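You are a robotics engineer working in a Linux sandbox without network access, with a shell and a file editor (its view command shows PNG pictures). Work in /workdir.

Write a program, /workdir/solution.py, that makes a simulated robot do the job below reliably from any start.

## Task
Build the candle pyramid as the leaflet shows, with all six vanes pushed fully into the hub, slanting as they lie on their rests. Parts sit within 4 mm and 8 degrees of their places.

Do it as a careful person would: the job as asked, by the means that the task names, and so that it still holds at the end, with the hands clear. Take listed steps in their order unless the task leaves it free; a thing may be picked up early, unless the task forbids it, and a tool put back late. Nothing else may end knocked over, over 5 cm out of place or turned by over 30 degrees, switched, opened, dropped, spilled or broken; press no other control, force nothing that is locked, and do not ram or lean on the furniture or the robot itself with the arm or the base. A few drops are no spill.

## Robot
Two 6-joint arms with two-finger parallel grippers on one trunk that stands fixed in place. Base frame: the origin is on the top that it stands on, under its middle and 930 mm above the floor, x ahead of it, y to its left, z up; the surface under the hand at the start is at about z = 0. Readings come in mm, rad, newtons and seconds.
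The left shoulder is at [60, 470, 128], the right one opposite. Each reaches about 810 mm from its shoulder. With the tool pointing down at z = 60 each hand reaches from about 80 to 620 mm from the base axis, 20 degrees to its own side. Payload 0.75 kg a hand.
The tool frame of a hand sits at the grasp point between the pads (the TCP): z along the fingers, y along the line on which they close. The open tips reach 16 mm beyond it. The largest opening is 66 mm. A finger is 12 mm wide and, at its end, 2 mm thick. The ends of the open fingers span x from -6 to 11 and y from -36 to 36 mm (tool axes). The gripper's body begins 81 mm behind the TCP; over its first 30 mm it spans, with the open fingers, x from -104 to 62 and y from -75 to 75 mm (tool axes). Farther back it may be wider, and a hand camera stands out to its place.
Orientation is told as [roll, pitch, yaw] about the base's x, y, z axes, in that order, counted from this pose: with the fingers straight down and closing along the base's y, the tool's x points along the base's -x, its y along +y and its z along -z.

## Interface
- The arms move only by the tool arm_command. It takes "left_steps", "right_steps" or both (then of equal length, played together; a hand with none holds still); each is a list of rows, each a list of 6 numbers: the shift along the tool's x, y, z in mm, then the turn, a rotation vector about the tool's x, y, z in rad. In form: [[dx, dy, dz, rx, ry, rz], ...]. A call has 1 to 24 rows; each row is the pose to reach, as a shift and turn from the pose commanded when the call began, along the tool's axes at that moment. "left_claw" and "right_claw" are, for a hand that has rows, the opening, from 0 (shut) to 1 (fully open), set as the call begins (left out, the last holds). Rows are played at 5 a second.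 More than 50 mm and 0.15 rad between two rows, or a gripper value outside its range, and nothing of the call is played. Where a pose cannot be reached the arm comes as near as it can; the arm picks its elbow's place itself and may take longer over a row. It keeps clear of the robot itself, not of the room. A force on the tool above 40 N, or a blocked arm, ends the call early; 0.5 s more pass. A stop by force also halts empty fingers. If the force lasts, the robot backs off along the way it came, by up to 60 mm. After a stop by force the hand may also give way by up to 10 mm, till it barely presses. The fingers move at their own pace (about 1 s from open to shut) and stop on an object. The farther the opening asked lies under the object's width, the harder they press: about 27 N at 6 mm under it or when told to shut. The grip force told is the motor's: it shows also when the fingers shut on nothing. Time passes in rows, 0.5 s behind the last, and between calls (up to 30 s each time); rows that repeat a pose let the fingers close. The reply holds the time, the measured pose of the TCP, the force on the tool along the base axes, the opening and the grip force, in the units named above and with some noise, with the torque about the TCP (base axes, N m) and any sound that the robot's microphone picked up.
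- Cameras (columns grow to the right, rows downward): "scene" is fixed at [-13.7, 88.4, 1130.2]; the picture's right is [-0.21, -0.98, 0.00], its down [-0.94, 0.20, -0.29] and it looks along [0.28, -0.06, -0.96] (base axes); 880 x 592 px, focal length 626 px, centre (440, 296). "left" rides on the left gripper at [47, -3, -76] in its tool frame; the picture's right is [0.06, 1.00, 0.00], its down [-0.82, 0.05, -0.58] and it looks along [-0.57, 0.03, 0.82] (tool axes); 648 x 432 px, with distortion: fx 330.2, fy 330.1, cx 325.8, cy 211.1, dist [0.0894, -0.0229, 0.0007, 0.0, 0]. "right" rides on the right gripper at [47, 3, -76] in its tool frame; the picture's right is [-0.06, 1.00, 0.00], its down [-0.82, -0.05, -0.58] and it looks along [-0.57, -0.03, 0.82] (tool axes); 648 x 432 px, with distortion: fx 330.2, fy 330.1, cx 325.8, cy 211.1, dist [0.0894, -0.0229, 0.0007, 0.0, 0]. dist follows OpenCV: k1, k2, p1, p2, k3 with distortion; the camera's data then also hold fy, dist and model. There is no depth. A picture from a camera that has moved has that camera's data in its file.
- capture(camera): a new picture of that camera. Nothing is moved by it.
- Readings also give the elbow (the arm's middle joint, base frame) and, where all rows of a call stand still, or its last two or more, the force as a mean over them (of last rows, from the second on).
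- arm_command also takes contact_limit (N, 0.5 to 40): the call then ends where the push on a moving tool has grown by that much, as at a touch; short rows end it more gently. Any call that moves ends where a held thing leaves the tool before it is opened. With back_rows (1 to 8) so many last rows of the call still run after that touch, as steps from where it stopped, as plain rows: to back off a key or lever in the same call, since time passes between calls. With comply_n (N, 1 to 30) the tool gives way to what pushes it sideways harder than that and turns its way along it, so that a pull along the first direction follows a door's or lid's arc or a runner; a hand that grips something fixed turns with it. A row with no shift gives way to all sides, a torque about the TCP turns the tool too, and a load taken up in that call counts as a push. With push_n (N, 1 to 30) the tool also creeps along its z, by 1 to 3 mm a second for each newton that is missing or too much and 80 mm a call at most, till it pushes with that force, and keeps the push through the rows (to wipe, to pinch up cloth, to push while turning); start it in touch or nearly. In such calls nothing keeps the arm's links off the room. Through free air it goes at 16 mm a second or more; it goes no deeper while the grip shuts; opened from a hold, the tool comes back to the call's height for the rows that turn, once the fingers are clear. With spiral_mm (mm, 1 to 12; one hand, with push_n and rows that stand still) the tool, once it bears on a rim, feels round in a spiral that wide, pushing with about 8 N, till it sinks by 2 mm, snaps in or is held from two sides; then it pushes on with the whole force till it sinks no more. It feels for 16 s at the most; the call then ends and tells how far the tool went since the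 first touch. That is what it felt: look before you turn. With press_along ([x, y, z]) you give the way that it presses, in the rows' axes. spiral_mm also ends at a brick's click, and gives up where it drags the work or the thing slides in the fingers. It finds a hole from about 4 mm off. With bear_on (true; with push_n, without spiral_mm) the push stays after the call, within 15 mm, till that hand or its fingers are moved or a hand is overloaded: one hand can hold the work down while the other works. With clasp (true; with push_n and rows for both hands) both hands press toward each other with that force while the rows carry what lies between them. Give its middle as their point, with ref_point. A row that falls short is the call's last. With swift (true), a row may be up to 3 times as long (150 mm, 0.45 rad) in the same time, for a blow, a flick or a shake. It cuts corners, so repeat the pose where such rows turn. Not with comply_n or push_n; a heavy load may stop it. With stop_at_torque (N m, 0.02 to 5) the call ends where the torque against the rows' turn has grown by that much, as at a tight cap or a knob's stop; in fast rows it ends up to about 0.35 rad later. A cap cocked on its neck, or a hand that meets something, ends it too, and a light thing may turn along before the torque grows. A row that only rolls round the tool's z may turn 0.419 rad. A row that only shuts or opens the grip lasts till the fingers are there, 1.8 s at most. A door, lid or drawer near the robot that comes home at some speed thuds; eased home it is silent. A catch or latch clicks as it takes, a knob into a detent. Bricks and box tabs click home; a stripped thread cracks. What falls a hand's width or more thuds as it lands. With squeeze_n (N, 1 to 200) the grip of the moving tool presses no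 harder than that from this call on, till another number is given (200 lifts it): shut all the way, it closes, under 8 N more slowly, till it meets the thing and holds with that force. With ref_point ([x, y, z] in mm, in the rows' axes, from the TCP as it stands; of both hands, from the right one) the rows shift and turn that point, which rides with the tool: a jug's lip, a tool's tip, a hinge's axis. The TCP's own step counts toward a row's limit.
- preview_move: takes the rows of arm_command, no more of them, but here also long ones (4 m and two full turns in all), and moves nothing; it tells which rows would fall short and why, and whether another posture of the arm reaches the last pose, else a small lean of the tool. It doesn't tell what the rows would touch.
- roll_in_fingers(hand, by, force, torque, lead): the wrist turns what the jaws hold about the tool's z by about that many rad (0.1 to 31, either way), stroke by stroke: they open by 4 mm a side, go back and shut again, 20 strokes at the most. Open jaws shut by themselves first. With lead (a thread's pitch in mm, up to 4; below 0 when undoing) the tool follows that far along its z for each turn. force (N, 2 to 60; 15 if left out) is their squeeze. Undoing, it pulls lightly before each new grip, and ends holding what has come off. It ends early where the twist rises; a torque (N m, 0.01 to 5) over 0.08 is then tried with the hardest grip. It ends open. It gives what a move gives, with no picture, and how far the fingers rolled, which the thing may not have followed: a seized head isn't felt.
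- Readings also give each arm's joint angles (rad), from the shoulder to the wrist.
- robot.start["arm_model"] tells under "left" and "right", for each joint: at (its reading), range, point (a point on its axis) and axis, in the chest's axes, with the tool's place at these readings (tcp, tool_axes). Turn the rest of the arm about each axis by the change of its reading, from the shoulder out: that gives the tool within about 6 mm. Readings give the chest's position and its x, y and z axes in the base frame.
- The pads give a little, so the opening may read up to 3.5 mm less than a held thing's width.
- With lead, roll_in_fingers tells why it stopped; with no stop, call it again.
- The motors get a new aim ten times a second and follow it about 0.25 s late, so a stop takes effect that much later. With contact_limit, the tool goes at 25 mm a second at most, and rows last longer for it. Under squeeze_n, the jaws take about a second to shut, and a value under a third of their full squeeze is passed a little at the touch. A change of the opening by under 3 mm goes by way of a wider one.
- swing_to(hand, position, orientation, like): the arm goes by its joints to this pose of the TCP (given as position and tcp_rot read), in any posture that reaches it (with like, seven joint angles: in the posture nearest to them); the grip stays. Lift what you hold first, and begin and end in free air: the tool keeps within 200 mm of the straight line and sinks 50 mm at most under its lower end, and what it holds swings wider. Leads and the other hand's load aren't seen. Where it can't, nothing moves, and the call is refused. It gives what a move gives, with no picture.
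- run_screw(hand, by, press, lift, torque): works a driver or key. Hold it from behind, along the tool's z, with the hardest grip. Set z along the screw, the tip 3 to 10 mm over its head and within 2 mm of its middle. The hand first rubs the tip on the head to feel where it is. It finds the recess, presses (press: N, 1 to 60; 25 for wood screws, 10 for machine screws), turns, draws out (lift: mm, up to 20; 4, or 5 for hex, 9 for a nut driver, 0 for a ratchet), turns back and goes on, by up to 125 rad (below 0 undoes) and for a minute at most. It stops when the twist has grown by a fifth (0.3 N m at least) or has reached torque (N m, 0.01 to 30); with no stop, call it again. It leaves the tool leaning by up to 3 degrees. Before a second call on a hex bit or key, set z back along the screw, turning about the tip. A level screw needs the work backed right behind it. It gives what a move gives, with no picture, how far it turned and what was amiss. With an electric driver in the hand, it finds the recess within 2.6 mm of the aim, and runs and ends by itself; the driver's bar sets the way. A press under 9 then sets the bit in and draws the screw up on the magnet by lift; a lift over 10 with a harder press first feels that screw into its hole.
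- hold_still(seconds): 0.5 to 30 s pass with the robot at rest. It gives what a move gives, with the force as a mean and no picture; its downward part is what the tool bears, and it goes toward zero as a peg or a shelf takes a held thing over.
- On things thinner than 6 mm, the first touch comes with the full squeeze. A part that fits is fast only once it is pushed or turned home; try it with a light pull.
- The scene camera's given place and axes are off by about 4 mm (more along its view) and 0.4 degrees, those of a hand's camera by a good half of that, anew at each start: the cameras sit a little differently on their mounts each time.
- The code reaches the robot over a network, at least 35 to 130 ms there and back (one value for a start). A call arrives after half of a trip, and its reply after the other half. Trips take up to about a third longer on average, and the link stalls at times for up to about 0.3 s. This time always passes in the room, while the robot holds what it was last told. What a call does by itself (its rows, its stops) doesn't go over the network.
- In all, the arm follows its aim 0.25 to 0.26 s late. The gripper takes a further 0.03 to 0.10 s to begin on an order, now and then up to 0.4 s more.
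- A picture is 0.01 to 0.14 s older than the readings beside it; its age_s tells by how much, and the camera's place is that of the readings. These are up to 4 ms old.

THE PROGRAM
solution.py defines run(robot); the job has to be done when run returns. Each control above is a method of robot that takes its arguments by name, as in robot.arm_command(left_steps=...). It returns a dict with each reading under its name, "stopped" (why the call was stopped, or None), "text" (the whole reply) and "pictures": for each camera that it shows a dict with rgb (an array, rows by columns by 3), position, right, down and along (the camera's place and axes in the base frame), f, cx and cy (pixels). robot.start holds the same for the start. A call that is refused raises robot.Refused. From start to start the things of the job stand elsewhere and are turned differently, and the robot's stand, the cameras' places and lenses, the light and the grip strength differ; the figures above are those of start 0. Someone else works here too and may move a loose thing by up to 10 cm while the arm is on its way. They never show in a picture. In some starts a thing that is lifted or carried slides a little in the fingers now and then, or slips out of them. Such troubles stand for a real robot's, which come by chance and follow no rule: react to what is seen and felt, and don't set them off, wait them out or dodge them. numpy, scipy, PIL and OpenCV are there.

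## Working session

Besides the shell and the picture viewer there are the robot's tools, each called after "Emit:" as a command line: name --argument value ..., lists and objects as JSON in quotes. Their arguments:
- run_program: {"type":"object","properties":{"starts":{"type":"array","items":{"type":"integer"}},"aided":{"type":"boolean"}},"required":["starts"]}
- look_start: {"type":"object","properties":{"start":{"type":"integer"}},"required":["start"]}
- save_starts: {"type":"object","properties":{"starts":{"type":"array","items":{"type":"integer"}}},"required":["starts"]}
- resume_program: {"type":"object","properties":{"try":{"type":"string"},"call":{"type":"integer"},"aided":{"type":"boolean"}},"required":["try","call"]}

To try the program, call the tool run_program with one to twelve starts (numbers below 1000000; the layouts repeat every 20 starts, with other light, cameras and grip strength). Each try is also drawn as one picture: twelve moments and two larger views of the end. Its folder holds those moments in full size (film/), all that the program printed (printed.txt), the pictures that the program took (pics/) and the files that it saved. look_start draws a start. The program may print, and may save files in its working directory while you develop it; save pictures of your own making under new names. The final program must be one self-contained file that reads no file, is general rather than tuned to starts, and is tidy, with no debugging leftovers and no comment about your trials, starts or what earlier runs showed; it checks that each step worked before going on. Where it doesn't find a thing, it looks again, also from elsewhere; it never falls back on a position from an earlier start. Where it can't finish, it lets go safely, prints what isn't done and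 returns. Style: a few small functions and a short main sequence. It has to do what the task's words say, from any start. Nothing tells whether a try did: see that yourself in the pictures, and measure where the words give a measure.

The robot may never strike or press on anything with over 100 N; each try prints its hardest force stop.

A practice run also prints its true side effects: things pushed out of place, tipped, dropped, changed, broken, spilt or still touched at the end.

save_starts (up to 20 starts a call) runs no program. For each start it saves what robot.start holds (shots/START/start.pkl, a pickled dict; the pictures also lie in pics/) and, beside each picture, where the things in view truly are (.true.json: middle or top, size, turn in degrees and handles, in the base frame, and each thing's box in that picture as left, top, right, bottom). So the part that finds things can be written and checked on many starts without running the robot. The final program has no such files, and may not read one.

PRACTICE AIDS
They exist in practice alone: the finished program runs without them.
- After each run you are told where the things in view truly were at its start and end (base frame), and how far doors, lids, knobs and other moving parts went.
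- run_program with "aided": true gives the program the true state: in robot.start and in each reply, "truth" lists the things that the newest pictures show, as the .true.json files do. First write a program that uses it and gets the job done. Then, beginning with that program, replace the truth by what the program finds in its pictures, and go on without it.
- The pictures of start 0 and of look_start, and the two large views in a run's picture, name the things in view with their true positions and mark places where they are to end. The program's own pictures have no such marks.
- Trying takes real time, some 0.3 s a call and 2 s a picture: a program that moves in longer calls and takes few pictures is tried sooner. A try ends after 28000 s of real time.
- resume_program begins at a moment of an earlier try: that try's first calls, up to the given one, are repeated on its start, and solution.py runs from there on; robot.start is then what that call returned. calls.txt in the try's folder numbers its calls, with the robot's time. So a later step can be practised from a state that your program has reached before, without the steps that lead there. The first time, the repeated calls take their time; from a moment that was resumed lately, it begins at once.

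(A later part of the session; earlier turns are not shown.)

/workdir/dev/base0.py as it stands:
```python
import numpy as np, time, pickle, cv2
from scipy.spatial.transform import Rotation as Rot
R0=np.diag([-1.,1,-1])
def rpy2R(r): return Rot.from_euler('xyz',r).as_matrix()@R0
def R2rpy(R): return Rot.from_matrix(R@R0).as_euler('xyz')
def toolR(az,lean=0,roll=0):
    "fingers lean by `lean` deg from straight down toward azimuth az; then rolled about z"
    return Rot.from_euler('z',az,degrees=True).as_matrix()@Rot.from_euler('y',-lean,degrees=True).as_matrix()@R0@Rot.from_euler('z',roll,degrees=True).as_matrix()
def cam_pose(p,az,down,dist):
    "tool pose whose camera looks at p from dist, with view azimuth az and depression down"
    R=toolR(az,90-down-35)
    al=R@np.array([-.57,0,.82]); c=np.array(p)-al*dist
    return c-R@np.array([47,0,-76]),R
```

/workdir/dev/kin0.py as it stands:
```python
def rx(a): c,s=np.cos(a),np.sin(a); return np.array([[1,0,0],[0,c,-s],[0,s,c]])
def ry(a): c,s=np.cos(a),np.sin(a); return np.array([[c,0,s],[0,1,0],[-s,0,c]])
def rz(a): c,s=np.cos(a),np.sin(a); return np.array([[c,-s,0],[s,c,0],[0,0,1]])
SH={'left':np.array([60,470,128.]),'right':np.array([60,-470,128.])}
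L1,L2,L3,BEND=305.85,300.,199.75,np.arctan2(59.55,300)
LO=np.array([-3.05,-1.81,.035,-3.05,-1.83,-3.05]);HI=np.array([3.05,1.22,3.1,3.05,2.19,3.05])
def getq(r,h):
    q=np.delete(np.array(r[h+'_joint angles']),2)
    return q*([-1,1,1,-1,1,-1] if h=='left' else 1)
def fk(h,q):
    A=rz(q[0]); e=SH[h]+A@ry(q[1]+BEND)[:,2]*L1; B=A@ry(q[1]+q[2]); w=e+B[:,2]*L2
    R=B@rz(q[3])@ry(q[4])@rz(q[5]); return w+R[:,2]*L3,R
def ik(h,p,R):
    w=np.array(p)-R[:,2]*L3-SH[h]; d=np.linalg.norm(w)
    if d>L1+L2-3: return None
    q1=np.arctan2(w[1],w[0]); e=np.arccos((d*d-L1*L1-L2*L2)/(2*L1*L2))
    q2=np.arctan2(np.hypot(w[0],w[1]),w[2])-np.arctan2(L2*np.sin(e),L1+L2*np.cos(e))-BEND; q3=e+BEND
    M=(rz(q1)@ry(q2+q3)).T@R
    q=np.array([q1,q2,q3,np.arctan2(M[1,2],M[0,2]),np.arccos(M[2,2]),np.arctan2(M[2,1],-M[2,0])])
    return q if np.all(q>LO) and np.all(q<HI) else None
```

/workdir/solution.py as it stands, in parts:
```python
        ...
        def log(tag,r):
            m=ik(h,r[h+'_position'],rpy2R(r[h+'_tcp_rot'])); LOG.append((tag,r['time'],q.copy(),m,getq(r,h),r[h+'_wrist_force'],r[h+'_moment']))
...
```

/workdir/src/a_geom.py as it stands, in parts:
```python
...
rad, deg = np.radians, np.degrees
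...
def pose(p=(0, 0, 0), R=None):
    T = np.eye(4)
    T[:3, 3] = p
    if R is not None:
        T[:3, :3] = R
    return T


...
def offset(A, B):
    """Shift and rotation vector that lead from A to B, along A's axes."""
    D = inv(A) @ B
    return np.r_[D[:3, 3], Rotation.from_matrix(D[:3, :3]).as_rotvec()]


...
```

```bash
cd /workdir; ls -la --time-style=full-iso runs/006*/log.pkl; python3 - <<'EOF'
import pickle,numpy as np,glob
np.set_printoptions(precision=2,suppress=True,linewidth=170,formatter={'float':lambda x:'%5.2f'%x})
fs=sorted(glob.glob('runs/006*/log.pkl'))
L=pickle.load(open(fs[0],'rb')); n=len(L)//2
for tag,t,q,m,mq,F,M in L[:n]: print('%-7s %5.1f'%(tag,t),'meas',np.degrees(m-L[0][2]),'lag',np.degrees(m-q),np.array(F))
for f in fs:
  L=pickle.load(open(f,'rb'))
  for part in (L[:n],L[n:]):
    print(f)
    for i in (15,16,29,30,32,34,40,42): print('  %-7s'%part[i][0],np.degrees(part[i][3]-part[i][2]))
EOF
```

```text
-rw-r--r-- 1 agent agent 27201 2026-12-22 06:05:27.944192698 +0000 runs/006_start17/log.pkl
-rw-r--r-- 1 agent agent 27201 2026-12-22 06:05:36.951403340 +0000 runs/006_start3/log.pkl
swing     3.1 meas [-0.17  0.45 -0.13  0.02  0.48  0.33] lag [-0.17  0.45 -0.13  0.02  0.48  0.33] [ 1.70  2.10  2.50]
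hold      4.7 meas [-0.14  0.53 -0.18 -0.07  0.57  0.29] lag [-0.14  0.53 -0.18 -0.07  0.57  0.29] [ 1.20  0.60  3.10]
hold      8.2 meas [-0.17  0.60 -0.13 -0.01  0.56  0.14] lag [-0.17  0.60 -0.13 -0.01  0.56  0.14] [ 0.30  0.40  3.00]
step1     9.0 meas [-0.14  0.55  0.54 -0.03 -0.05  0.17] lag [-0.24  0.35  0.34 -0.13 -0.15 -0.03] [ 2.00  1.80  4.10]
step1     9.8 meas [-0.13  0.71  0.75  0.19  0.03  0.21] lag [-0.33  0.31  0.35 -0.01 -0.17 -0.19] [ 0.10  1.60  3.90]
step1    10.5 meas [-0.11  0.83  0.93  0.41  0.00  0.26] lag [-0.41  0.23  0.33  0.11 -0.30 -0.34] [ 1.00  0.10  4.10]
step1    11.3 meas [ 0.04  1.02  1.10  0.39  0.27  0.57] lag [-0.36  0.22  0.30 -0.01 -0.13 -0.23] [ 1.60  0.60  4.10]
step1    12.0 meas [ 0.13  1.36  1.18  0.31  0.43  0.91] lag [-0.37  0.36  0.18 -0.19 -0.07 -0.09] [ 2.70  0.80  3.90]
step1    12.8 meas [ 0.23  1.47  1.54  0.43  0.36  1.13] lag [-0.37  0.27  0.34 -0.17 -0.24 -0.07] [ 1.40  1.70  3.90]
step1    13.6 meas [ 0.23  1.71  1.54  0.70  0.55  1.26] lag [-0.47  0.31  0.14 -0.00 -0.15 -0.14] [ 1.30  0.80  3.70]
step1    14.3 meas [ 0.41  2.07  1.80  0.74  0.79  1.48] lag [-0.39  0.47  0.20 -0.06 -0.01 -0.12] [-0.30 -2.80  2.00]
step1    15.1 meas [ 0.44  2.23  1.72  0.90  0.98  1.57] lag [-0.46  0.43 -0.08  0.00  0.08 -0.23] [ 0.50  1.30  2.00]
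step1    15.8 meas [ 0.75  2.45  1.88  0.82  1.11  2.02] lag [-0.25  0.45 -0.12 -0.18  0.11  0.02] [ 1.40  0.70  3.00]
step1    16.6 meas [ 0.78  2.59  2.25  1.12  0.99  2.05] lag [-0.32  0.39  0.05  0.02 -0.11 -0.15] [ 1.10  1.70  4.50]
step1    17.4 meas [ 0.91  2.96  2.30  0.99  1.20  2.30] lag [-0.29  0.56 -0.10 -0.21 -0.00 -0.10] [ 1.40  2.10  3.90]
step1    18.1 meas [ 0.90  2.94  2.91  1.25  1.05  2.31] lag [-0.40  0.34  0.31 -0.05 -0.25 -0.29] [ 2.20  2.30  4.20]
hold     20.7 meas [ 0.95  3.00  2.87  1.25  1.14  2.36] lag [-0.35  0.40  0.27 -0.05 -0.16 -0.24] [ 1.60  1.70  2.90]
step-1   21.5 meas [ 0.92  3.05  2.97  1.26  1.39  2.45] lag [-0.28  0.65  0.57  0.06  0.19  0.05] [-1.30 -4.10 -0.10]
step-1   22.2 meas [ 0.94  3.00  3.05  1.28  1.25  2.35] lag [-0.16  0.80  0.85  0.18  0.15  0.15] [-2.90 -6.60 -2.00]
step-1   23.0 meas [ 0.96  3.12  2.82  1.20  1.20  2.11] lag [-0.04  1.12  0.82  0.20  0.20  0.11] [-2.80 -4.70 -2.90]
step-1   23.7 meas [ 0.94  3.06  2.85  0.93  0.91  1.96] lag [ 0.04  1.26  1.05  0.03  0.01  0.16] [-0.90 -2.70 -4.10]
step-1   24.5 meas [ 0.94  3.06  2.47  0.83  1.01  1.60] lag [ 0.14  1.46  0.87  0.03  0.21  0.00] [-2.30 -4.00 -4.30]
step-1   25.2 meas [ 0.96  3.06  2.15  0.81  0.94  1.57] lag [ 0.26  1.66  0.75  0.11  0.24  0.17] [-2.00 -2.30 -4.00]
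step-1   26.0 meas [ 0.97  2.84  2.22  0.76  0.40  1.37] lag [ 0.37  1.64  1.02  0.16 -0.20  0.17] [ 1.20  4.70 -1.50]
step-1   26.8 meas [ 0.84  2.78  1.97  0.47  0.44  1.13] lag [ 0.34  1.78  0.97 -0.03 -0.06  0.13] [ 1.30  3.20 -3.00]
step-1   27.5 meas [ 0.77  2.39  1.86  0.35  0.21  1.04] lag [ 0.37  1.59  1.06 -0.05 -0.19  0.24] [ 2.30  6.10 -1.80]
step-1   28.3 meas [ 0.65  2.25  1.57  0.41  0.52  0.79] lag [ 0.35  1.65  0.97  0.11  0.22  0.19] [-1.90 -1.00 -4.70]
step-1   29.1 meas [ 0.51  2.16  1.33  0.34  0.29  0.56] lag [ 0.31  1.76  0.93  0.14  0.09  0.16] [ 1.30  3.80 -3.20]
step-1   29.8 meas [ 0.46  1.89  1.44 -0.04  0.18  0.50] lag [ 0.36  1.69  1.24 -0.14  0.08  0.30] [-0.70  0.50 -5.80]
step-1   30.6 meas [ 0.35  1.65  1.35 -0.08 -0.01  0.19] lag [ 0.35  1.65  1.35 -0.08 -0.01  0.19] [-1.10  1.30 -4.10]
hold     33.1 meas [ 0.32  1.63  1.21 -0.07  0.03  0.15] lag [ 0.32  1.63  1.21 -0.07  0.03  0.15] [ 0.40  1.80 -3.90]
big1     33.9 meas [ 0.73  2.28  2.37  0.99  0.68  1.55] lag [-0.27  0.28  0.37 -0.01 -0.32 -0.45] [ 1.20  1.40  3.50]
hold     35.0 meas [ 0.80  2.33  2.51  0.98  0.61  1.62] lag [-0.20  0.33  0.51 -0.02 -0.39 -0.38] [ 1.00  1.60  4.60]
big-1    35.7 meas [ 0.26  1.72  1.55  0.33 -0.01 -0.06] lag [ 0.26  1.72  1.55  0.33 -0.01 -0.06] [-1.50 -0.60 -3.90]
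hold     36.8 meas [ 0.24  1.66  1.41  0.24  0.02 -0.16] lag [ 0.24  1.66  1.41  0.24  0.02 -0.16] [-0.80 -0.80 -4.60]
big1     37.5 meas [ 0.41  2.00  2.53  0.93  0.69  1.54] lag [-0.59  0.00  0.53 -0.07 -0.31 -0.46] [ 1.60  0.30  2.90]
hold     38.6 meas [ 0.58  2.09  2.70  0.82  0.84  1.64] lag [-0.42  0.09  0.70 -0.18 -0.16 -0.36] [ 1.30  2.10  4.30]
big-1    39.4 meas [ 0.16  1.43  1.63  0.04  0.04  0.17] lag [ 0.16  1.43  1.63  0.04  0.04  0.17] [-0.70  0.00 -4.20]
hold     40.4 meas [ 0.13  1.39  1.60 -0.08  0.00  0.20] lag [ 0.13  1.39  1.60 -0.08  0.00  0.20] [-0.10  0.00 -4.80]
ramp1    42.2 meas [ 0.82  2.24  2.44  0.75  0.66  1.84] lag [-0.18  0.24  0.44 -0.25 -0.34 -0.16] [ 1.40  0.40  2.70]
hold     43.2 meas [ 0.84  2.31  2.39  0.75  0.76  1.86] lag [-0.16  0.31  0.39 -0.25 -0.24 -0.14] [ 0.60  1.20  1.70]
ramp-1   45.0 meas [ 0.48  1.60  1.34 -0.16 -0.36  0.78] lag [ 0.48  1.60  1.34 -0.16 -0.36  0.78] [ 1.30  3.90 -2.90]
hold     46.1 meas [ 0.43  1.58  1.24 -0.11 -0.29  0.60] lag [ 0.43  1.58  1.24 -0.11 -0.29  0.60] [ 1.10  2.70 -2.30]
runs/006_start17/log.pkl
  step1   [-0.40  0.34  0.31 -0.05 -0.25 -0.29]
  hold    [-0.35  0.40  0.27 -0.05 -0.16 -0.24]
  step-1  [ 0.35  1.65  1.35 -0.08 -0.01  0.19]
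  hold    [ 0.32  1.63  1.21 -0.07  0.03  0.15]
  hold    [-0.20  0.33  0.51 -0.02 -0.39 -0.38]
  hold    [ 0.24  1.66  1.41  0.24  0.02 -0.16]
  hold    [-0.16  0.31  0.39 -0.25 -0.24 -0.14]
  hold    [ 0.43  1.58  1.24 -0.11 -0.29  0.60]
runs/006_start17/log.pkl
  step1   [-0.14  0.29  0.06 -0.26 -0.20  0.28]
  hold    [-0.08  0.32  0.15 -0.29 -0.19  0.29]
  step-1  [ 0.40  1.15  1.02  0.03  0.10  0.54]
  hold    [ 0.35  1.05  0.87  0.04  0.07  0.49]
  hold    [-0.42  0.12 -0.07  0.01 -0.01 -0.62]
  hold    [ 0.30  1.13  0.96 -0.15  0.20  0.57]
  hold    [-0.36  0.27  0.09 -0.00 -0.13 -0.51]
  hold    [ 0.42  1.02  0.79 -0.01  0.06  0.41]
runs/006_start3/log.pkl
  step1   [-0.36  0.52 -0.03 -0.10  0.09 -0.50]
  hold    [-0.32  0.53  0.06 -0.10  0.11 -0.46]
  step-1  [ 0.25  1.57  1.18  0.21 -0.17 -0.08]
  hold    [ 0.22  1.54  1.10  0.09 -0.05 -0.07]
  hold    [-0.00  0.21  0.79 -0.10 -0.43 -0.27]
  hold    [ 0.09  1.83  0.93  0.34  0.33 -0.12]
  hold    [-0.22  0.18  0.52 -0.12 -0.14 -0.19]
  hold    [ 0.31  1.84  1.18 -0.07  0.08  0.53]
runs/006_start3/log.pkl
  step1   [-0.07  0.06  0.05 -0.20 -0.00 -0.24]
  hold    [ 0.00  0.07  0.13 -0.27 -0.01 -0.15]
  step-1  [-0.02  1.28  0.76  0.35  0.22 -0.18]
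  hold    [ 0.03  1.26  0.65  0.26  0.27 -0.09]
  hold    [-0.39  0.07  0.11 -0.15 -0.13 -0.36]
  hold    [-0.06  1.30  0.82  0.17  0.15 -0.26]
  hold    [-0.31 -0.03  0.17 -0.24 -0.09 -0.36]
  hold    [ 0.30  1.26  0.71  0.09  0.22  0.02]
```

```bash
cd /workdir; cat src/a_geom.py dev/base0.py dev/kin0.py > solution.py; cat >> solution.py <<'EOF'
def run(robot):
    h='right'; LOG=[]
    K=lambda q: pose(*fk(h,q))
    robot.swing_to(hand='left',position=[300,450,300],orientation=[0,0,0])
    p,R=[300,-30,200],toolR(60,20)
    q=q0=ik(h,p,R); cmd=T0=K(q)
    r=robot.swing_to(hand=h,position=p,orientation=[float(x) for x in R2rpy(R)])
    print(robot.preview_move(right_steps=[[0,0,10,0,0,0],[0,0,500,0,0,0]]))
    def log(tag,r):
        m=ik(h,r[h+'_position'],rpy2R(r[h+'_tcp_rot'])); LOG.append((tag,r['time'],q.copy(),m,np.array(r[h+'_position'])-p,r[h+'_wrist_force'],r[h+'_moment']))
    def to(qs,tag):
        nonlocal cmd,q
        r=robot.arm_command(right_steps=[offset(cmd,K(x)).tolist() for x in qs]); q=qs[-1]; cmd=K(q); log(tag,r)
    at=lambda v: ik(h,np.array(p)+v,R)
    mode=int(abs(robot.start['left_position'][0]*10))%1000
    print(mode)
    if robot.start['left_position'][0]>340:
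        for i in range(5): to([at([0,0,z]) for z in (15,30,30,20,10,0,0,0)],'rep')
        for i in range(6): to([at([.4*i,0,z]) for z in (15,30,30,20,10,0,0,0)],'shift')
        for i in range(4): to([at([0,0,z]) for z in (15,30,30,26,22,18,15,12,10,8,6,4,2,1,0,0,0)],'slow')
        D=rad([.6,1.2,1,.4,.4,.7])
        for i in range(6): to([q0+rad(.05*i)+D*a for a in (1.5,1.5,-1.2,-1.2,1,1,-.8,-.8,.6,.6,-.4,-.4,0,0)],'dith')
    else:
        D=rad([.6,1.2,1,.4,.4,.7])
        for j in range(5):
            to([q0+D*a for a in (1.5,1.5,-1.2,-1.2,1,1,-.8,-.8,.6,.6,-.4,-.4,0,0)],'dith')
            for i in range(12): to([q+rad([.06,.1,.1,.06,.06][j])*np.eye(6)[j]]*2,'j%d'%j)
    pickle.dump(LOG,open('log.pkl','wb'))
EOF
```

```text
(no output)
```

Emit:
run_program --starts '[17,3]'

```text
start 17: the program crashed; ended at 43 s after 19 calls; force stops 0; side effects: none; picture: runs/007_start17/film.png
truly, at the start (base frame, mm): green turntable middle [240.0, 245.0, 94.0], turned -90.0 degrees; carol singer middle [442.0, -8.0, 42.0], turned -49.0 degrees; carol singer middle [260.0, -384.0, 30.0], turned -173.0 degrees; carol singer middle [402.0, -212.0, 42.0], turned 157.0 degrees; turned pillar middle [220.0, 385.0, 81.0], turned -90.0 degrees; turned pillar middle [280.0, 385.0, 81.0], turned -90.0 degrees; turned pillar middle [340.0, 385.0, 81.0], turned -90.0 degrees; turned pillar middle [400.0, 385.0, 81.0], turned -90.0 degrees; roof cross middle [422.0, 255.0, 18.0], turned -45.0 degrees; vane hub middle [133.0, -205.0, 20.0], turned -20.0 degrees; pyramid vane middle [209.0, -145.0, 30.0], turned -91.0 degrees; pyramid vane middle [209.0, -277.0, 30.0], turned -91.0 degrees; pyramid vane middle [279.0, -145.0, 30.0], turned -91.0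 degrees; pyramid vane middle [279.0, -277.0, 30.0], turned -91.0 degrees; pyramid vane middle [349.0, -145.0, 30.0], turned -91.0 degrees; pyramid vane middle [349.0, -277.0, 30.0], turned -91.0 degrees
truly, at the end (base frame, mm): green turntable middle [240.0, 245.0, 94.0], turned -90.0 degrees; carol singer middle [442.0, -8.0, 42.0], turned -49.0 degrees; carol singer middle [402.0, -212.0, 42.0], turned 157.0 degrees; turned pillar middle [220.0, 385.0, 81.0], turned -90.0 degrees; turned pillar middle [280.0, 385.0, 81.0], turned -90.0 degrees; turned pillar middle [340.0, 385.0, 81.0], turned -90.0 degrees; turned pillar middle [400.0, 385.0, 81.0], turned -90.0 degrees; roof cross middle [422.0, 255.0, 18.0], turned -45.0 degrees; vane hub middle [133.0, -205.0, 20.0], turned -20.0 degrees; pyramid vane middle [209.0, -145.0, 30.0], turned -91.0 degrees; pyramid vane middle [209.0, -277.0, 30.0], turned -91.0 degrees; pyramid vane middle [279.0, -145.0, 30.0], turned -91.0 degrees; pyramid vane middle [279.0, -277.0, 30.0], turned -91.0 degrees; pyramid vane middle [349.0, -145.0, 30.0], turned -91.0 degrees; pyramid vane middle [349.0, -277.0, 30.0], turned -91.0 degrees; pyramid base middle [310.0, 40.0, 27.0], turned -90.0 degrees
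{'stopped': None, 'text': 'right hand would fall short: row 2 (row 2: joint 2 at its end (1 is at the shoulder); short by 118.0 mm and 0.0 rad; no clear posture reaches the last pose from here)', 'right hand would fall short': 'row 2 (row 2: joint 2 at its end (1 is at the shoulder); short by 118.0 mm and 0.0 rad; no clear posture reaches the last pose from here)', 'pictures': {}}
426
Traceback (most recent call last):
  File "solution.py", line 136, in run
    for i in range(6): to([q0+rad(.05*i)+D*a for a in (1.5,1.5,-1.2,-1.2,1,1,-.8,-.8,.6,.6,-.4,-.4,0,0)],'dith')
                       ~~^^^^^^^^^^^^^^^^^^^^^^^^^^^^^^^^^^^^^^^^^^^^^^^^^^^^^^^^^^^^^^^^^^^^^^^^^^^^^^^^^^^^^^^
  File "solution.py", line 127, in to
    r=robot.arm_command(right_steps=[offset(cmd,K(x)).tolist() for x in qs]); q=qs[-1]; cmd=K(q); log(tag,r)
Refused: row 3 steps farther than a row can; nothing moved

start 3: the program crashed; ended at 4 s after 4 calls; force stops 0; side effects: none; picture: runs/007_start3/film.png
truly, at the start (base frame, mm): green turntable middle [115.0, 219.0, 79.0], turned 13.0 degrees; carol singer middle [146.0, 86.0, 30.0], turned 136.0 degrees; carol singer middle [386.0, -128.0, 22.0], turned 86.0 degrees; carol singer middle [444.0, -58.0, 42.0], turned 84.0 degrees; turned pillar middle [220.0, 385.0, 81.0], turned -90.0 degrees; turned pillar middle [280.0, 385.0, 81.0], turned -90.0 degrees; turned pillar middle [340.0, 385.0, 81.0], turned -90.0 degrees; turned pillar middle [400.0, 385.0, 81.0], turned -90.0 degrees; roof cross middle [422.0, 255.0, 18.0], turned -45.0 degrees; vane hub middle [447.0, -366.0, 20.0], turned 15.0 degrees; pyramid vane middle [209.0, -145.0, 30.0], turned -91.0 degrees; pyramid vane middle [209.0, -277.0, 30.0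], turned -91.0 degrees; pyramid vane middle [279.0, -145.0, 30.0], turned -91.0 degrees; pyramid vane middle [279.0, -277.0, 30.0], turned -91.0 degrees; pyramid vane middle [349.0, -145.0, 30.0], turned -90.0 degrees; pyramid vane middle [349.0, -277.0, 30.0], turned -91.0 degrees
truly, at the end (base frame, mm): green turntable middle [115.0, 219.0, 79.0], turned 13.0 degrees; carol singer middle [146.0, 86.0, 30.0], turned 136.0 degrees; carol singer middle [386.0, -128.0, 22.0], turned 86.0 degrees; carol singer middle [444.0, -58.0, 42.0], turned 84.0 degrees; turned pillar middle [220.0, 385.0, 81.0], turned -90.0 degrees; turned pillar middle [280.0, 385.0, 81.0], turned -90.0 degrees; turned pillar middle [340.0, 385.0, 81.0], turned -90.0 degrees; turned pillar middle [400.0, 385.0, 81.0], turned -90.0 degrees; roof cross middle [422.0, 255.0, 18.0], turned -45.0 degrees; vane hub middle [447.0, -366.0, 20.0], turned 15.0 degrees; pyramid vane middle [209.0, -145.0, 30.0], turned -91.0 degrees; pyramid vane middle [209.0, -277.0, 30.0], turned -91.0 degrees; pyramid vane middle [279.0, -145.0, 30.0], turned -91.0 degrees; pyramid vane middle [349.0, -145.0, 30.0], turned -90.0 degrees; pyramid vane middle [349.0, -277.0, 30.0], turned -91.0 degrees; pyramid base middle [310.0, 40.0, 27.0], turned -90.0 degrees
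{'stopped': None, 'text': 'right hand would fall short: row 2 (row 2: joint 2 at its end (1 is at the shoulder); short by 118.0 mm and 0.0 rad; no clear posture reaches the last pose from here)', 'right hand would fall short': 'row 2 (row 2: joint 2 at its end (1 is at the shoulder); short by 118.0 mm and 0.0 rad; no clear posture reaches the last pose from here)', 'pictures': {}}
366
Traceback (most recent call last):
  File "solution.py", line 140, in run
    to([q0+D*a for a in (1.5,1.5,-1.2,-1.2,1,1,-.8,-.8,.6,.6,-.4,-.4,0,0)],'dith')
    ~~^^^^^^^^^^^^^^^^^^^^^^^^^^^^^^^^^^^^^^^^^^^^^^^^^^^^^^^^^^^^^^^^^^^^^^^^^^^^
  File "solution.py", line 127, in to
    r=robot.arm_command(right_steps=[offset(cmd,K(x)).tolist() for x in qs]); q=qs[-1]; cmd=K(q); log(tag,r)
Refused: row 3 steps farther than a row can; nothing moved
```

```bash
cd /workdir; python3 - <<'EOF'
import pickle,numpy as np,glob
np.set_printoptions(precision=2,suppress=True,linewidth=170,formatter={'float':lambda x:'%5.2f'%x})
for f in sorted(glob.glob('runs/007*/log.pkl')):
  L=pickle.load(open(f,'rb')); q0=L[0][2]
  for tag,t,q,m,p,F,M in L: print('%-5s'%tag,'meas',np.degrees(m-q0),p)
EOF
```

```text
(no output)
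```

```bash
cd /workdir && ls -la . src dev runs && cat src/a_geom.py src/b_shape.py
```

```text
.:
total 44
drwxr-xr-x  8 agent agent 4096 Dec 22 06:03 .
drwxr-xr-x 22 root  root  4096 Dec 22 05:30 ..
drwxr-xr-x  2 agent agent 4096 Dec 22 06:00 dev
drwxr-xr-x  2 agent agent 4096 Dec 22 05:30 pics
drwxr-xr-x 11 agent agent 4096 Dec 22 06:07 runs
drwxr-xr-x 22 agent agent 4096 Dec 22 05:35 shots
-rw-r--r--  1 agent agent 5192 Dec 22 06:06 solution.py
drwxr-xr-x  2 agent agent 4096 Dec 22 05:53 src
drwxr-xr-x  3 agent agent 4096 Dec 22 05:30 start0

dev:
total 68
drwxr-xr-x 2 agent agent 4096 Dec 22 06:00 .
drwxr-xr-x 8 agent agent 4096 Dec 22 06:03 ..
-rw-r--r-- 1 agent agent  757 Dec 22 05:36 base0.py
-rw-r--r-- 1 agent agent  223 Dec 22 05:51 dump.py
-rw-r--r-- 1 agent agent 3592 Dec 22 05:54 dv.py
-rw-r--r-- 1 agent agent 1182 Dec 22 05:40 kin0.py
-rw-r--r-- 1 agent agent  646 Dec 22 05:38 mont.py
-rw-r--r-- 1 agent agent 2216 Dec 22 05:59 params.py
-rw-r--r-- 1 agent agent 4336 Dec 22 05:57 pmodel.py
-rw-r--r-- 1 agent agent 1774 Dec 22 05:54 t1.py
-rw-r--r-- 1 agent agent 1254 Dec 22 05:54 t2.py
-rw-r--r-- 1 agent agent 2100 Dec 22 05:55 t3.py
-rw-r--r-- 1 agent agent  814 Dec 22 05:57 t4.py
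-rw-r--r-- 1 agent agent  640 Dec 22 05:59 t5.py
-rw-r--r-- 1 agent agent 1741 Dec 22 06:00 t6.py
-rw-r--r-- 1 agent agent 1091 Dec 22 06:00 t7.py

runs:
total 44
drwxr-xr-x 11 agent agent 4096 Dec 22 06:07 .
drwxr-xr-x  8 agent agent 4096 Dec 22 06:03 ..
drwxr-xr-x  4 agent agent 4096 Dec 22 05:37 002_start0
drwxr-xr-x  4 agent agent 4096 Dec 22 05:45 003_start17
drwxr-xr-x  4 agent agent 4096 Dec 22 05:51 004_start17
drwxr-xr-x  4 agent agent 4096 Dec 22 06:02 005_start17
drwxr-xr-x  4 agent agent 4096 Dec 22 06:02 005_start3
drwxr-xr-x  4 agent agent 4096 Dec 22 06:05 006_start17
drwxr-xr-x  4 agent agent 4096 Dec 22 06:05 006_start3
drwxr-xr-x  4 agent agent 4096 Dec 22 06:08 007_start17
drwxr-xr-x  4 agent agent 4096 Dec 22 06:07 007_start3

src:
total 32
drwxr-xr-x 2 agent agent  4096 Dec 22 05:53 .
drwxr-xr-x 8 agent agent  4096 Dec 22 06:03 ..
-rw-r--r-- 1 agent agent  1666 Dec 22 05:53 a_geom.py
-rw-r--r-- 1 agent agent  7720 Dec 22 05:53 b_shape.py
-rw-r--r-- 1 agent agent 10827 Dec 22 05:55 d_fit.py
import itertools

import cv2
import numpy as np
from scipy.spatial import ConvexHull
from scipy.spatial.transform import Rotation

rad, deg = np.radians, np.degrees
X, Y, Z = np.eye(3)


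# ---------------------------------------------------------------- poses (4 x 4, mm)

def unit(v):
    return v / np.maximum(np.linalg.norm(v, axis=-1, keepdims=True), 1e-12)


def norm(v):
    return float(np.linalg.norm(v))


def wrap(angle, period=2 * np.pi):
    return (angle + period / 2) % period - period / 2


def pose(p=(0, 0, 0), R=None):
    T = np.eye(4)
    T[:3, 3] = p
    if R is not None:
        T[:3, :3] = R
    return T


def rot(v):
    return cv2.Rodrigues(np.asarray(v, float))[0]


def turn(v):
    return pose(R=rot(v))


def inv(T):
    return pose(-T[:3, :3].T @ T[:3, 3], T[:3, :3].T)


def apply(T, points):
    return np.asarray(points, float) @ T[:3, :3].T + T[:3, 3]


def step(v):
    """The pose for a shift and a rotation vector."""
    return pose(v[:3], rot(v[3:]))


def offset(A, B):
    """Shift and rotation vector that lead from A to B, along A's axes."""
    D = inv(A) @ B
    return np.r_[D[:3, 3], Rotation.from_matrix(D[:3, :3]).as_rotvec()]


def shifted(T, v):
    return pose(T[:3, 3] + v, T[:3, :3])


def rot_between(a, b):
    axis = np.cross(a, b)
    if norm(axis) < 1e-9 and a @ b < 0:
        return rot(np.pi * unit(np.cross(a, [0.6, 0.8, 0.01])))
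    return rot(unit(axis) * np.arctan2(norm(axis), a @ b))


def angle_between(a, b):
    return deg(np.arctan2(norm(np.cross(a, b)), a @ b))


def heading(v):
    return np.arctan2(v[1], v[0])


def level(angle):
    return np.array([np.cos(angle), np.sin(angle), 0.0])


# ---------------------------------------------------------------- shapes

COLOURS = dict(table=(185, 160, 148), mat=(118, 134, 128), walnut=(135, 92, 78), pine=(232, 205, 155),
               brass=(190, 145, 62), red=(195, 42, 42), black=(45, 45, 48), green=(75, 145, 95),
               steel=(120, 120, 118), hole=(38, 26, 22), knot=(120, 95, 60), socket=(95, 16, 18),
               paper=(240, 238, 235), robot=(48, 48, 50), unknown=(170, 165, 160))
MATERIAL = {name: i for i, name in enumerate(COLOURS)}
LOG_COLOUR = np.log(np.array(list(COLOURS.values())) + 20.0)
EDGE_STEP = 1.003
MAX_FACES = 12


class Shape:
    """Cone sections and convex blocks, with points along their edges."""

    def __init__(self):
        self.cones = np.zeros((0, 11))      # foot, axis, height, two radii, material, outlined
        self.planes = np.zeros((0, MAX_FACES, 4))
        self.balls = np.zeros((0, 5))       # ball round each block, material
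        self.edges = np.zeros((0, 6))       # point, direction

    def line(self, a, b):
        a, b = np.array(a, float), np.array(b, float)
        n = max(int(norm(b - a) / EDGE_STEP), 1)
        points = a + np.outer((np.arange(n) + 0.5) / n, b - a)
        self.edges = np.vstack([self.edges, np.c_[points, np.tile(unit(b - a), (n, 1))]])

    def circle(self, T, r, z):
        n = max(int(2 * np.pi * r / EDGE_STEP), 16)
        a = np.arange(n) * 2 * np.pi / n
        points = apply(T, np.c_[r * np.cos(a), r * np.sin(a), np.full(n, z)])
        self.edges = np.vstack([self.edges, np.c_[points, np.c_[-np.sin(a), np.cos(a), 0 * a] @ T[:3, :3].T]])

    def lathe(self, material, profile, T=np.eye(4), edges=True):
        """A turned piece from (radius, height) pairs that rise along T's z."""
        for (r0, z0), (r1, z1) in zip(profile, profile[1:]):
            if z1 > z0:
                row = [*apply(T, [0, 0, z0]), *T[:3, 2], z1 - z0, r0, r1, MATERIAL[material], edges]
                self.cones = np.vstack([self.cones, row])
        for r, z in profile if edges else ():
            self.circle(T, r, z)
        return self

    def hole(self, x, y, z, r, material='hole'):
        self.lathe(material, [(r, z - 0.02), (r, z + 0.02)], pose([x, y, 0]), edges=False)
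        self.circle(pose([x, y, 0]), r, z + 0.02)

    def block(self, material, corners):
        corners = np.array(corners, float)
        faces = ConvexHull(corners).equations
        faces = faces[np.unique(faces.round(4) + 0.0, axis=0, return_index=True)[1]]
        middle = (corners.min(0) + corners.max(0)) / 2
        self.planes = np.vstack([self.planes, [np.resize(faces, (MAX_FACES, 4))]])
        radius = np.linalg.norm(corners - middle, axis=1).max()
        self.balls = np.vstack([self.balls, [*middle, radius, MATERIAL[material]]])
        return self

    def prism(self, material, outline, z0, z1, T=np.eye(4), edges=True):
        low, high = (apply(T, [(x, y, z) for x, y in outline]) for z in (z0, z1))
        for i in range(len(outline)) if edges else ():
            self.line(high[i - 1], high[i])
            if z1 - z0 > 0.5:
                self.line(low[i - 1], low[i])
                self.line(low[i], high[i])
        return self.block(material, np.vstack([low, high]))

    def box(self, material, xs, ys, zs, T=np.eye(4), edges=True):
        outline = [(xs[0], ys[0]), (xs[1], ys[0]), (xs[1], ys[1]), (xs[0], ys[1])]
        return self.prism(material, outline, *zs, T, edges)

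    def outline(self, eye):
        """Edge points, with those where the turned pieces are seen to end from this eye."""
        c = self.cones[self.cones[:, 10] > 0]
        foot, axis, height, r0, r1 = c[:, :3], c[:, 3:6], c[:, 6], c[:, 7], c[:, 8]
        rise = np.sum((eye - foot) * axis, 1)
        out = eye - foot - rise[:, None] * axis
        cos = (r0 + (r1 - r0) / height * rise) / np.maximum(np.linalg.norm(out, axis=1), 1e-6)
        counts = np.where(abs(cos) < 0.98, np.maximum(height / EDGE_STEP, 1), 0).astype(int)
        i = np.repeat(np.arange(len(c)), counts)
        s = ((np.arange(len(i)) - (np.cumsum(counts) - counts)[i] + 0.5) / counts[i])[:, None]
        parts = [self.edges]
        for side in (-1, 1):
            way = cos[i, None] * unit(out[i]) + side * np.sqrt(1 - cos[i, None] ** 2) * np.cross(axis[i], unit(out[i]))
            run = axis[i] * height[i, None] + way * (r1 - r0)[i, None]
            parts.append(np.c_[foot[i] + way * r0[i, None] + s * run, unit(run)])
        return np.vstack(parts)


class Frame:
    """A pose, perhaps riding on another one, and the shape that it carries."""

    def __init__(self, T, shape=None, parent=None):
        self.T, self.shape, self.parent = T, shape, parent

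    def world(self):
        return self.T if self.parent is None else self.parent.world() @ self.T

    def chain(self):
        return [self] + (self.parent.chain() if self.parent else [])


def pairs_near(rays, centres, radii):
    """The rays from the origin that pass through each ball."""
    along = rays.astype('f4') @ centres.T.astype('f4')
    need = np.sum(centres ** 2, 1) - radii ** 2 - 1
    return np.nonzero(along > np.where(need > 0, np.sqrt(abs(need)), -1e9).astype('f4'))


def hit_cones(rays, cones):
    i, j = pairs_near(rays, cones[:, :3] + cones[:, 3:6] * cones[:, 6:7] / 2,
                      np.hypot(cones[:, 6] / 2, cones[:, 7:9].max(1)))
    d, c = rays[i], cones[j]
    o, axis, height, r0, r1 = -c[:, :3], c[:, 3:6], c[:, 6], c[:, 7], c[:, 8]
    oz, dz, k = np.sum(o * axis, 1), np.sum(d * axis, 1) + 1e-12, (r1 - r0) / height
    o, d = o - oz[:, None] * axis, d - dz[:, None] * axis
    a, b = np.sum(d * d, 1) - (k * dz) ** 2 + 1e-12, np.sum(o * d, 1) - (r0 + k * oz) * k * dz
    disc = b * b - a * (np.sum(o * o, 1) - (r0 + k * oz) ** 2)
    side = (-b - np.sqrt(abs(disc))) / a
    side[(disc < 0) | (abs(oz + side * dz - height / 2) > height / 2) | (side < 0)] = np.inf
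    cap = (np.where(dz < 0, height, 0) - oz) / dz
    cap[(np.linalg.norm(o + cap[:, None] * d, axis=1) > np.where(dz < 0, r1, r0)) | (cap < 0)] = np.inf
    t = np.minimum(side, cap)
    flank = unit(unit(o + np.minimum(t, 1e5)[:, None] * d) - k[:, None] * axis)
    return i, j, t, np.where((cap < side)[:, None], -np.sign(dz)[:, None] * axis, flank)


def hit_blocks(rays, planes, balls):
    i, j = pairs_near(rays, balls[:, :3], balls[:, 3])
    slope = np.einsum('nfk,nk->nf', planes[j, :, :3], rays[i]) + 1e-12
    t = -planes[j, :, 3] / slope
    enter = np.where(slope < 0, t, -np.inf)
    face, near = enter.argmax(1), enter.max(1)
    near[(near > np.where(slope > 0, t, np.inf).min(1)) | (near < 0)] = np.inf
    return i, j, near, planes[j, face, :3]


def cast(bodies, eye, rays):
    """Distance, material, surface normal and body number of what each ray meets first."""
    cones, planes, balls = [], [], []
    for number, body in enumerate(bodies):
        T, s = shifted(body.world(), -eye), body.shape
        c, b = s.cones, s.balls
        cones.append(np.c_[apply(T, c[:, :3]), c[:, 3:6] @ T[:3, :3].T, c[:, 6:10], np.full(len(c), number)])
        planes.append(s.planes @ inv(T))
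        balls.append(np.c_[apply(T, b[:, :3]), b[:, 3:], np.full(len(b), number)])
    cones, planes, balls = np.vstack(cones), np.vstack(planes), np.vstack(balls)
    depth, normal = np.full(len(rays), 1e5), np.tile(Z, (len(rays), 1))
    labels = np.tile([MATERIAL['unknown'], -1], (len(rays), 1))
    for (i, j, t, n), solids in ((hit_cones(rays, cones), cones), (hit_blocks(rays, planes, balls), balls)):
        np.minimum.at(depth, i, t)
        first = t <= depth[i]
        normal[i[first]], labels[i[first]] = n[first], solids[j[first], -2:]
    return depth, labels[:, 0], normal, labels[:, 1]
```

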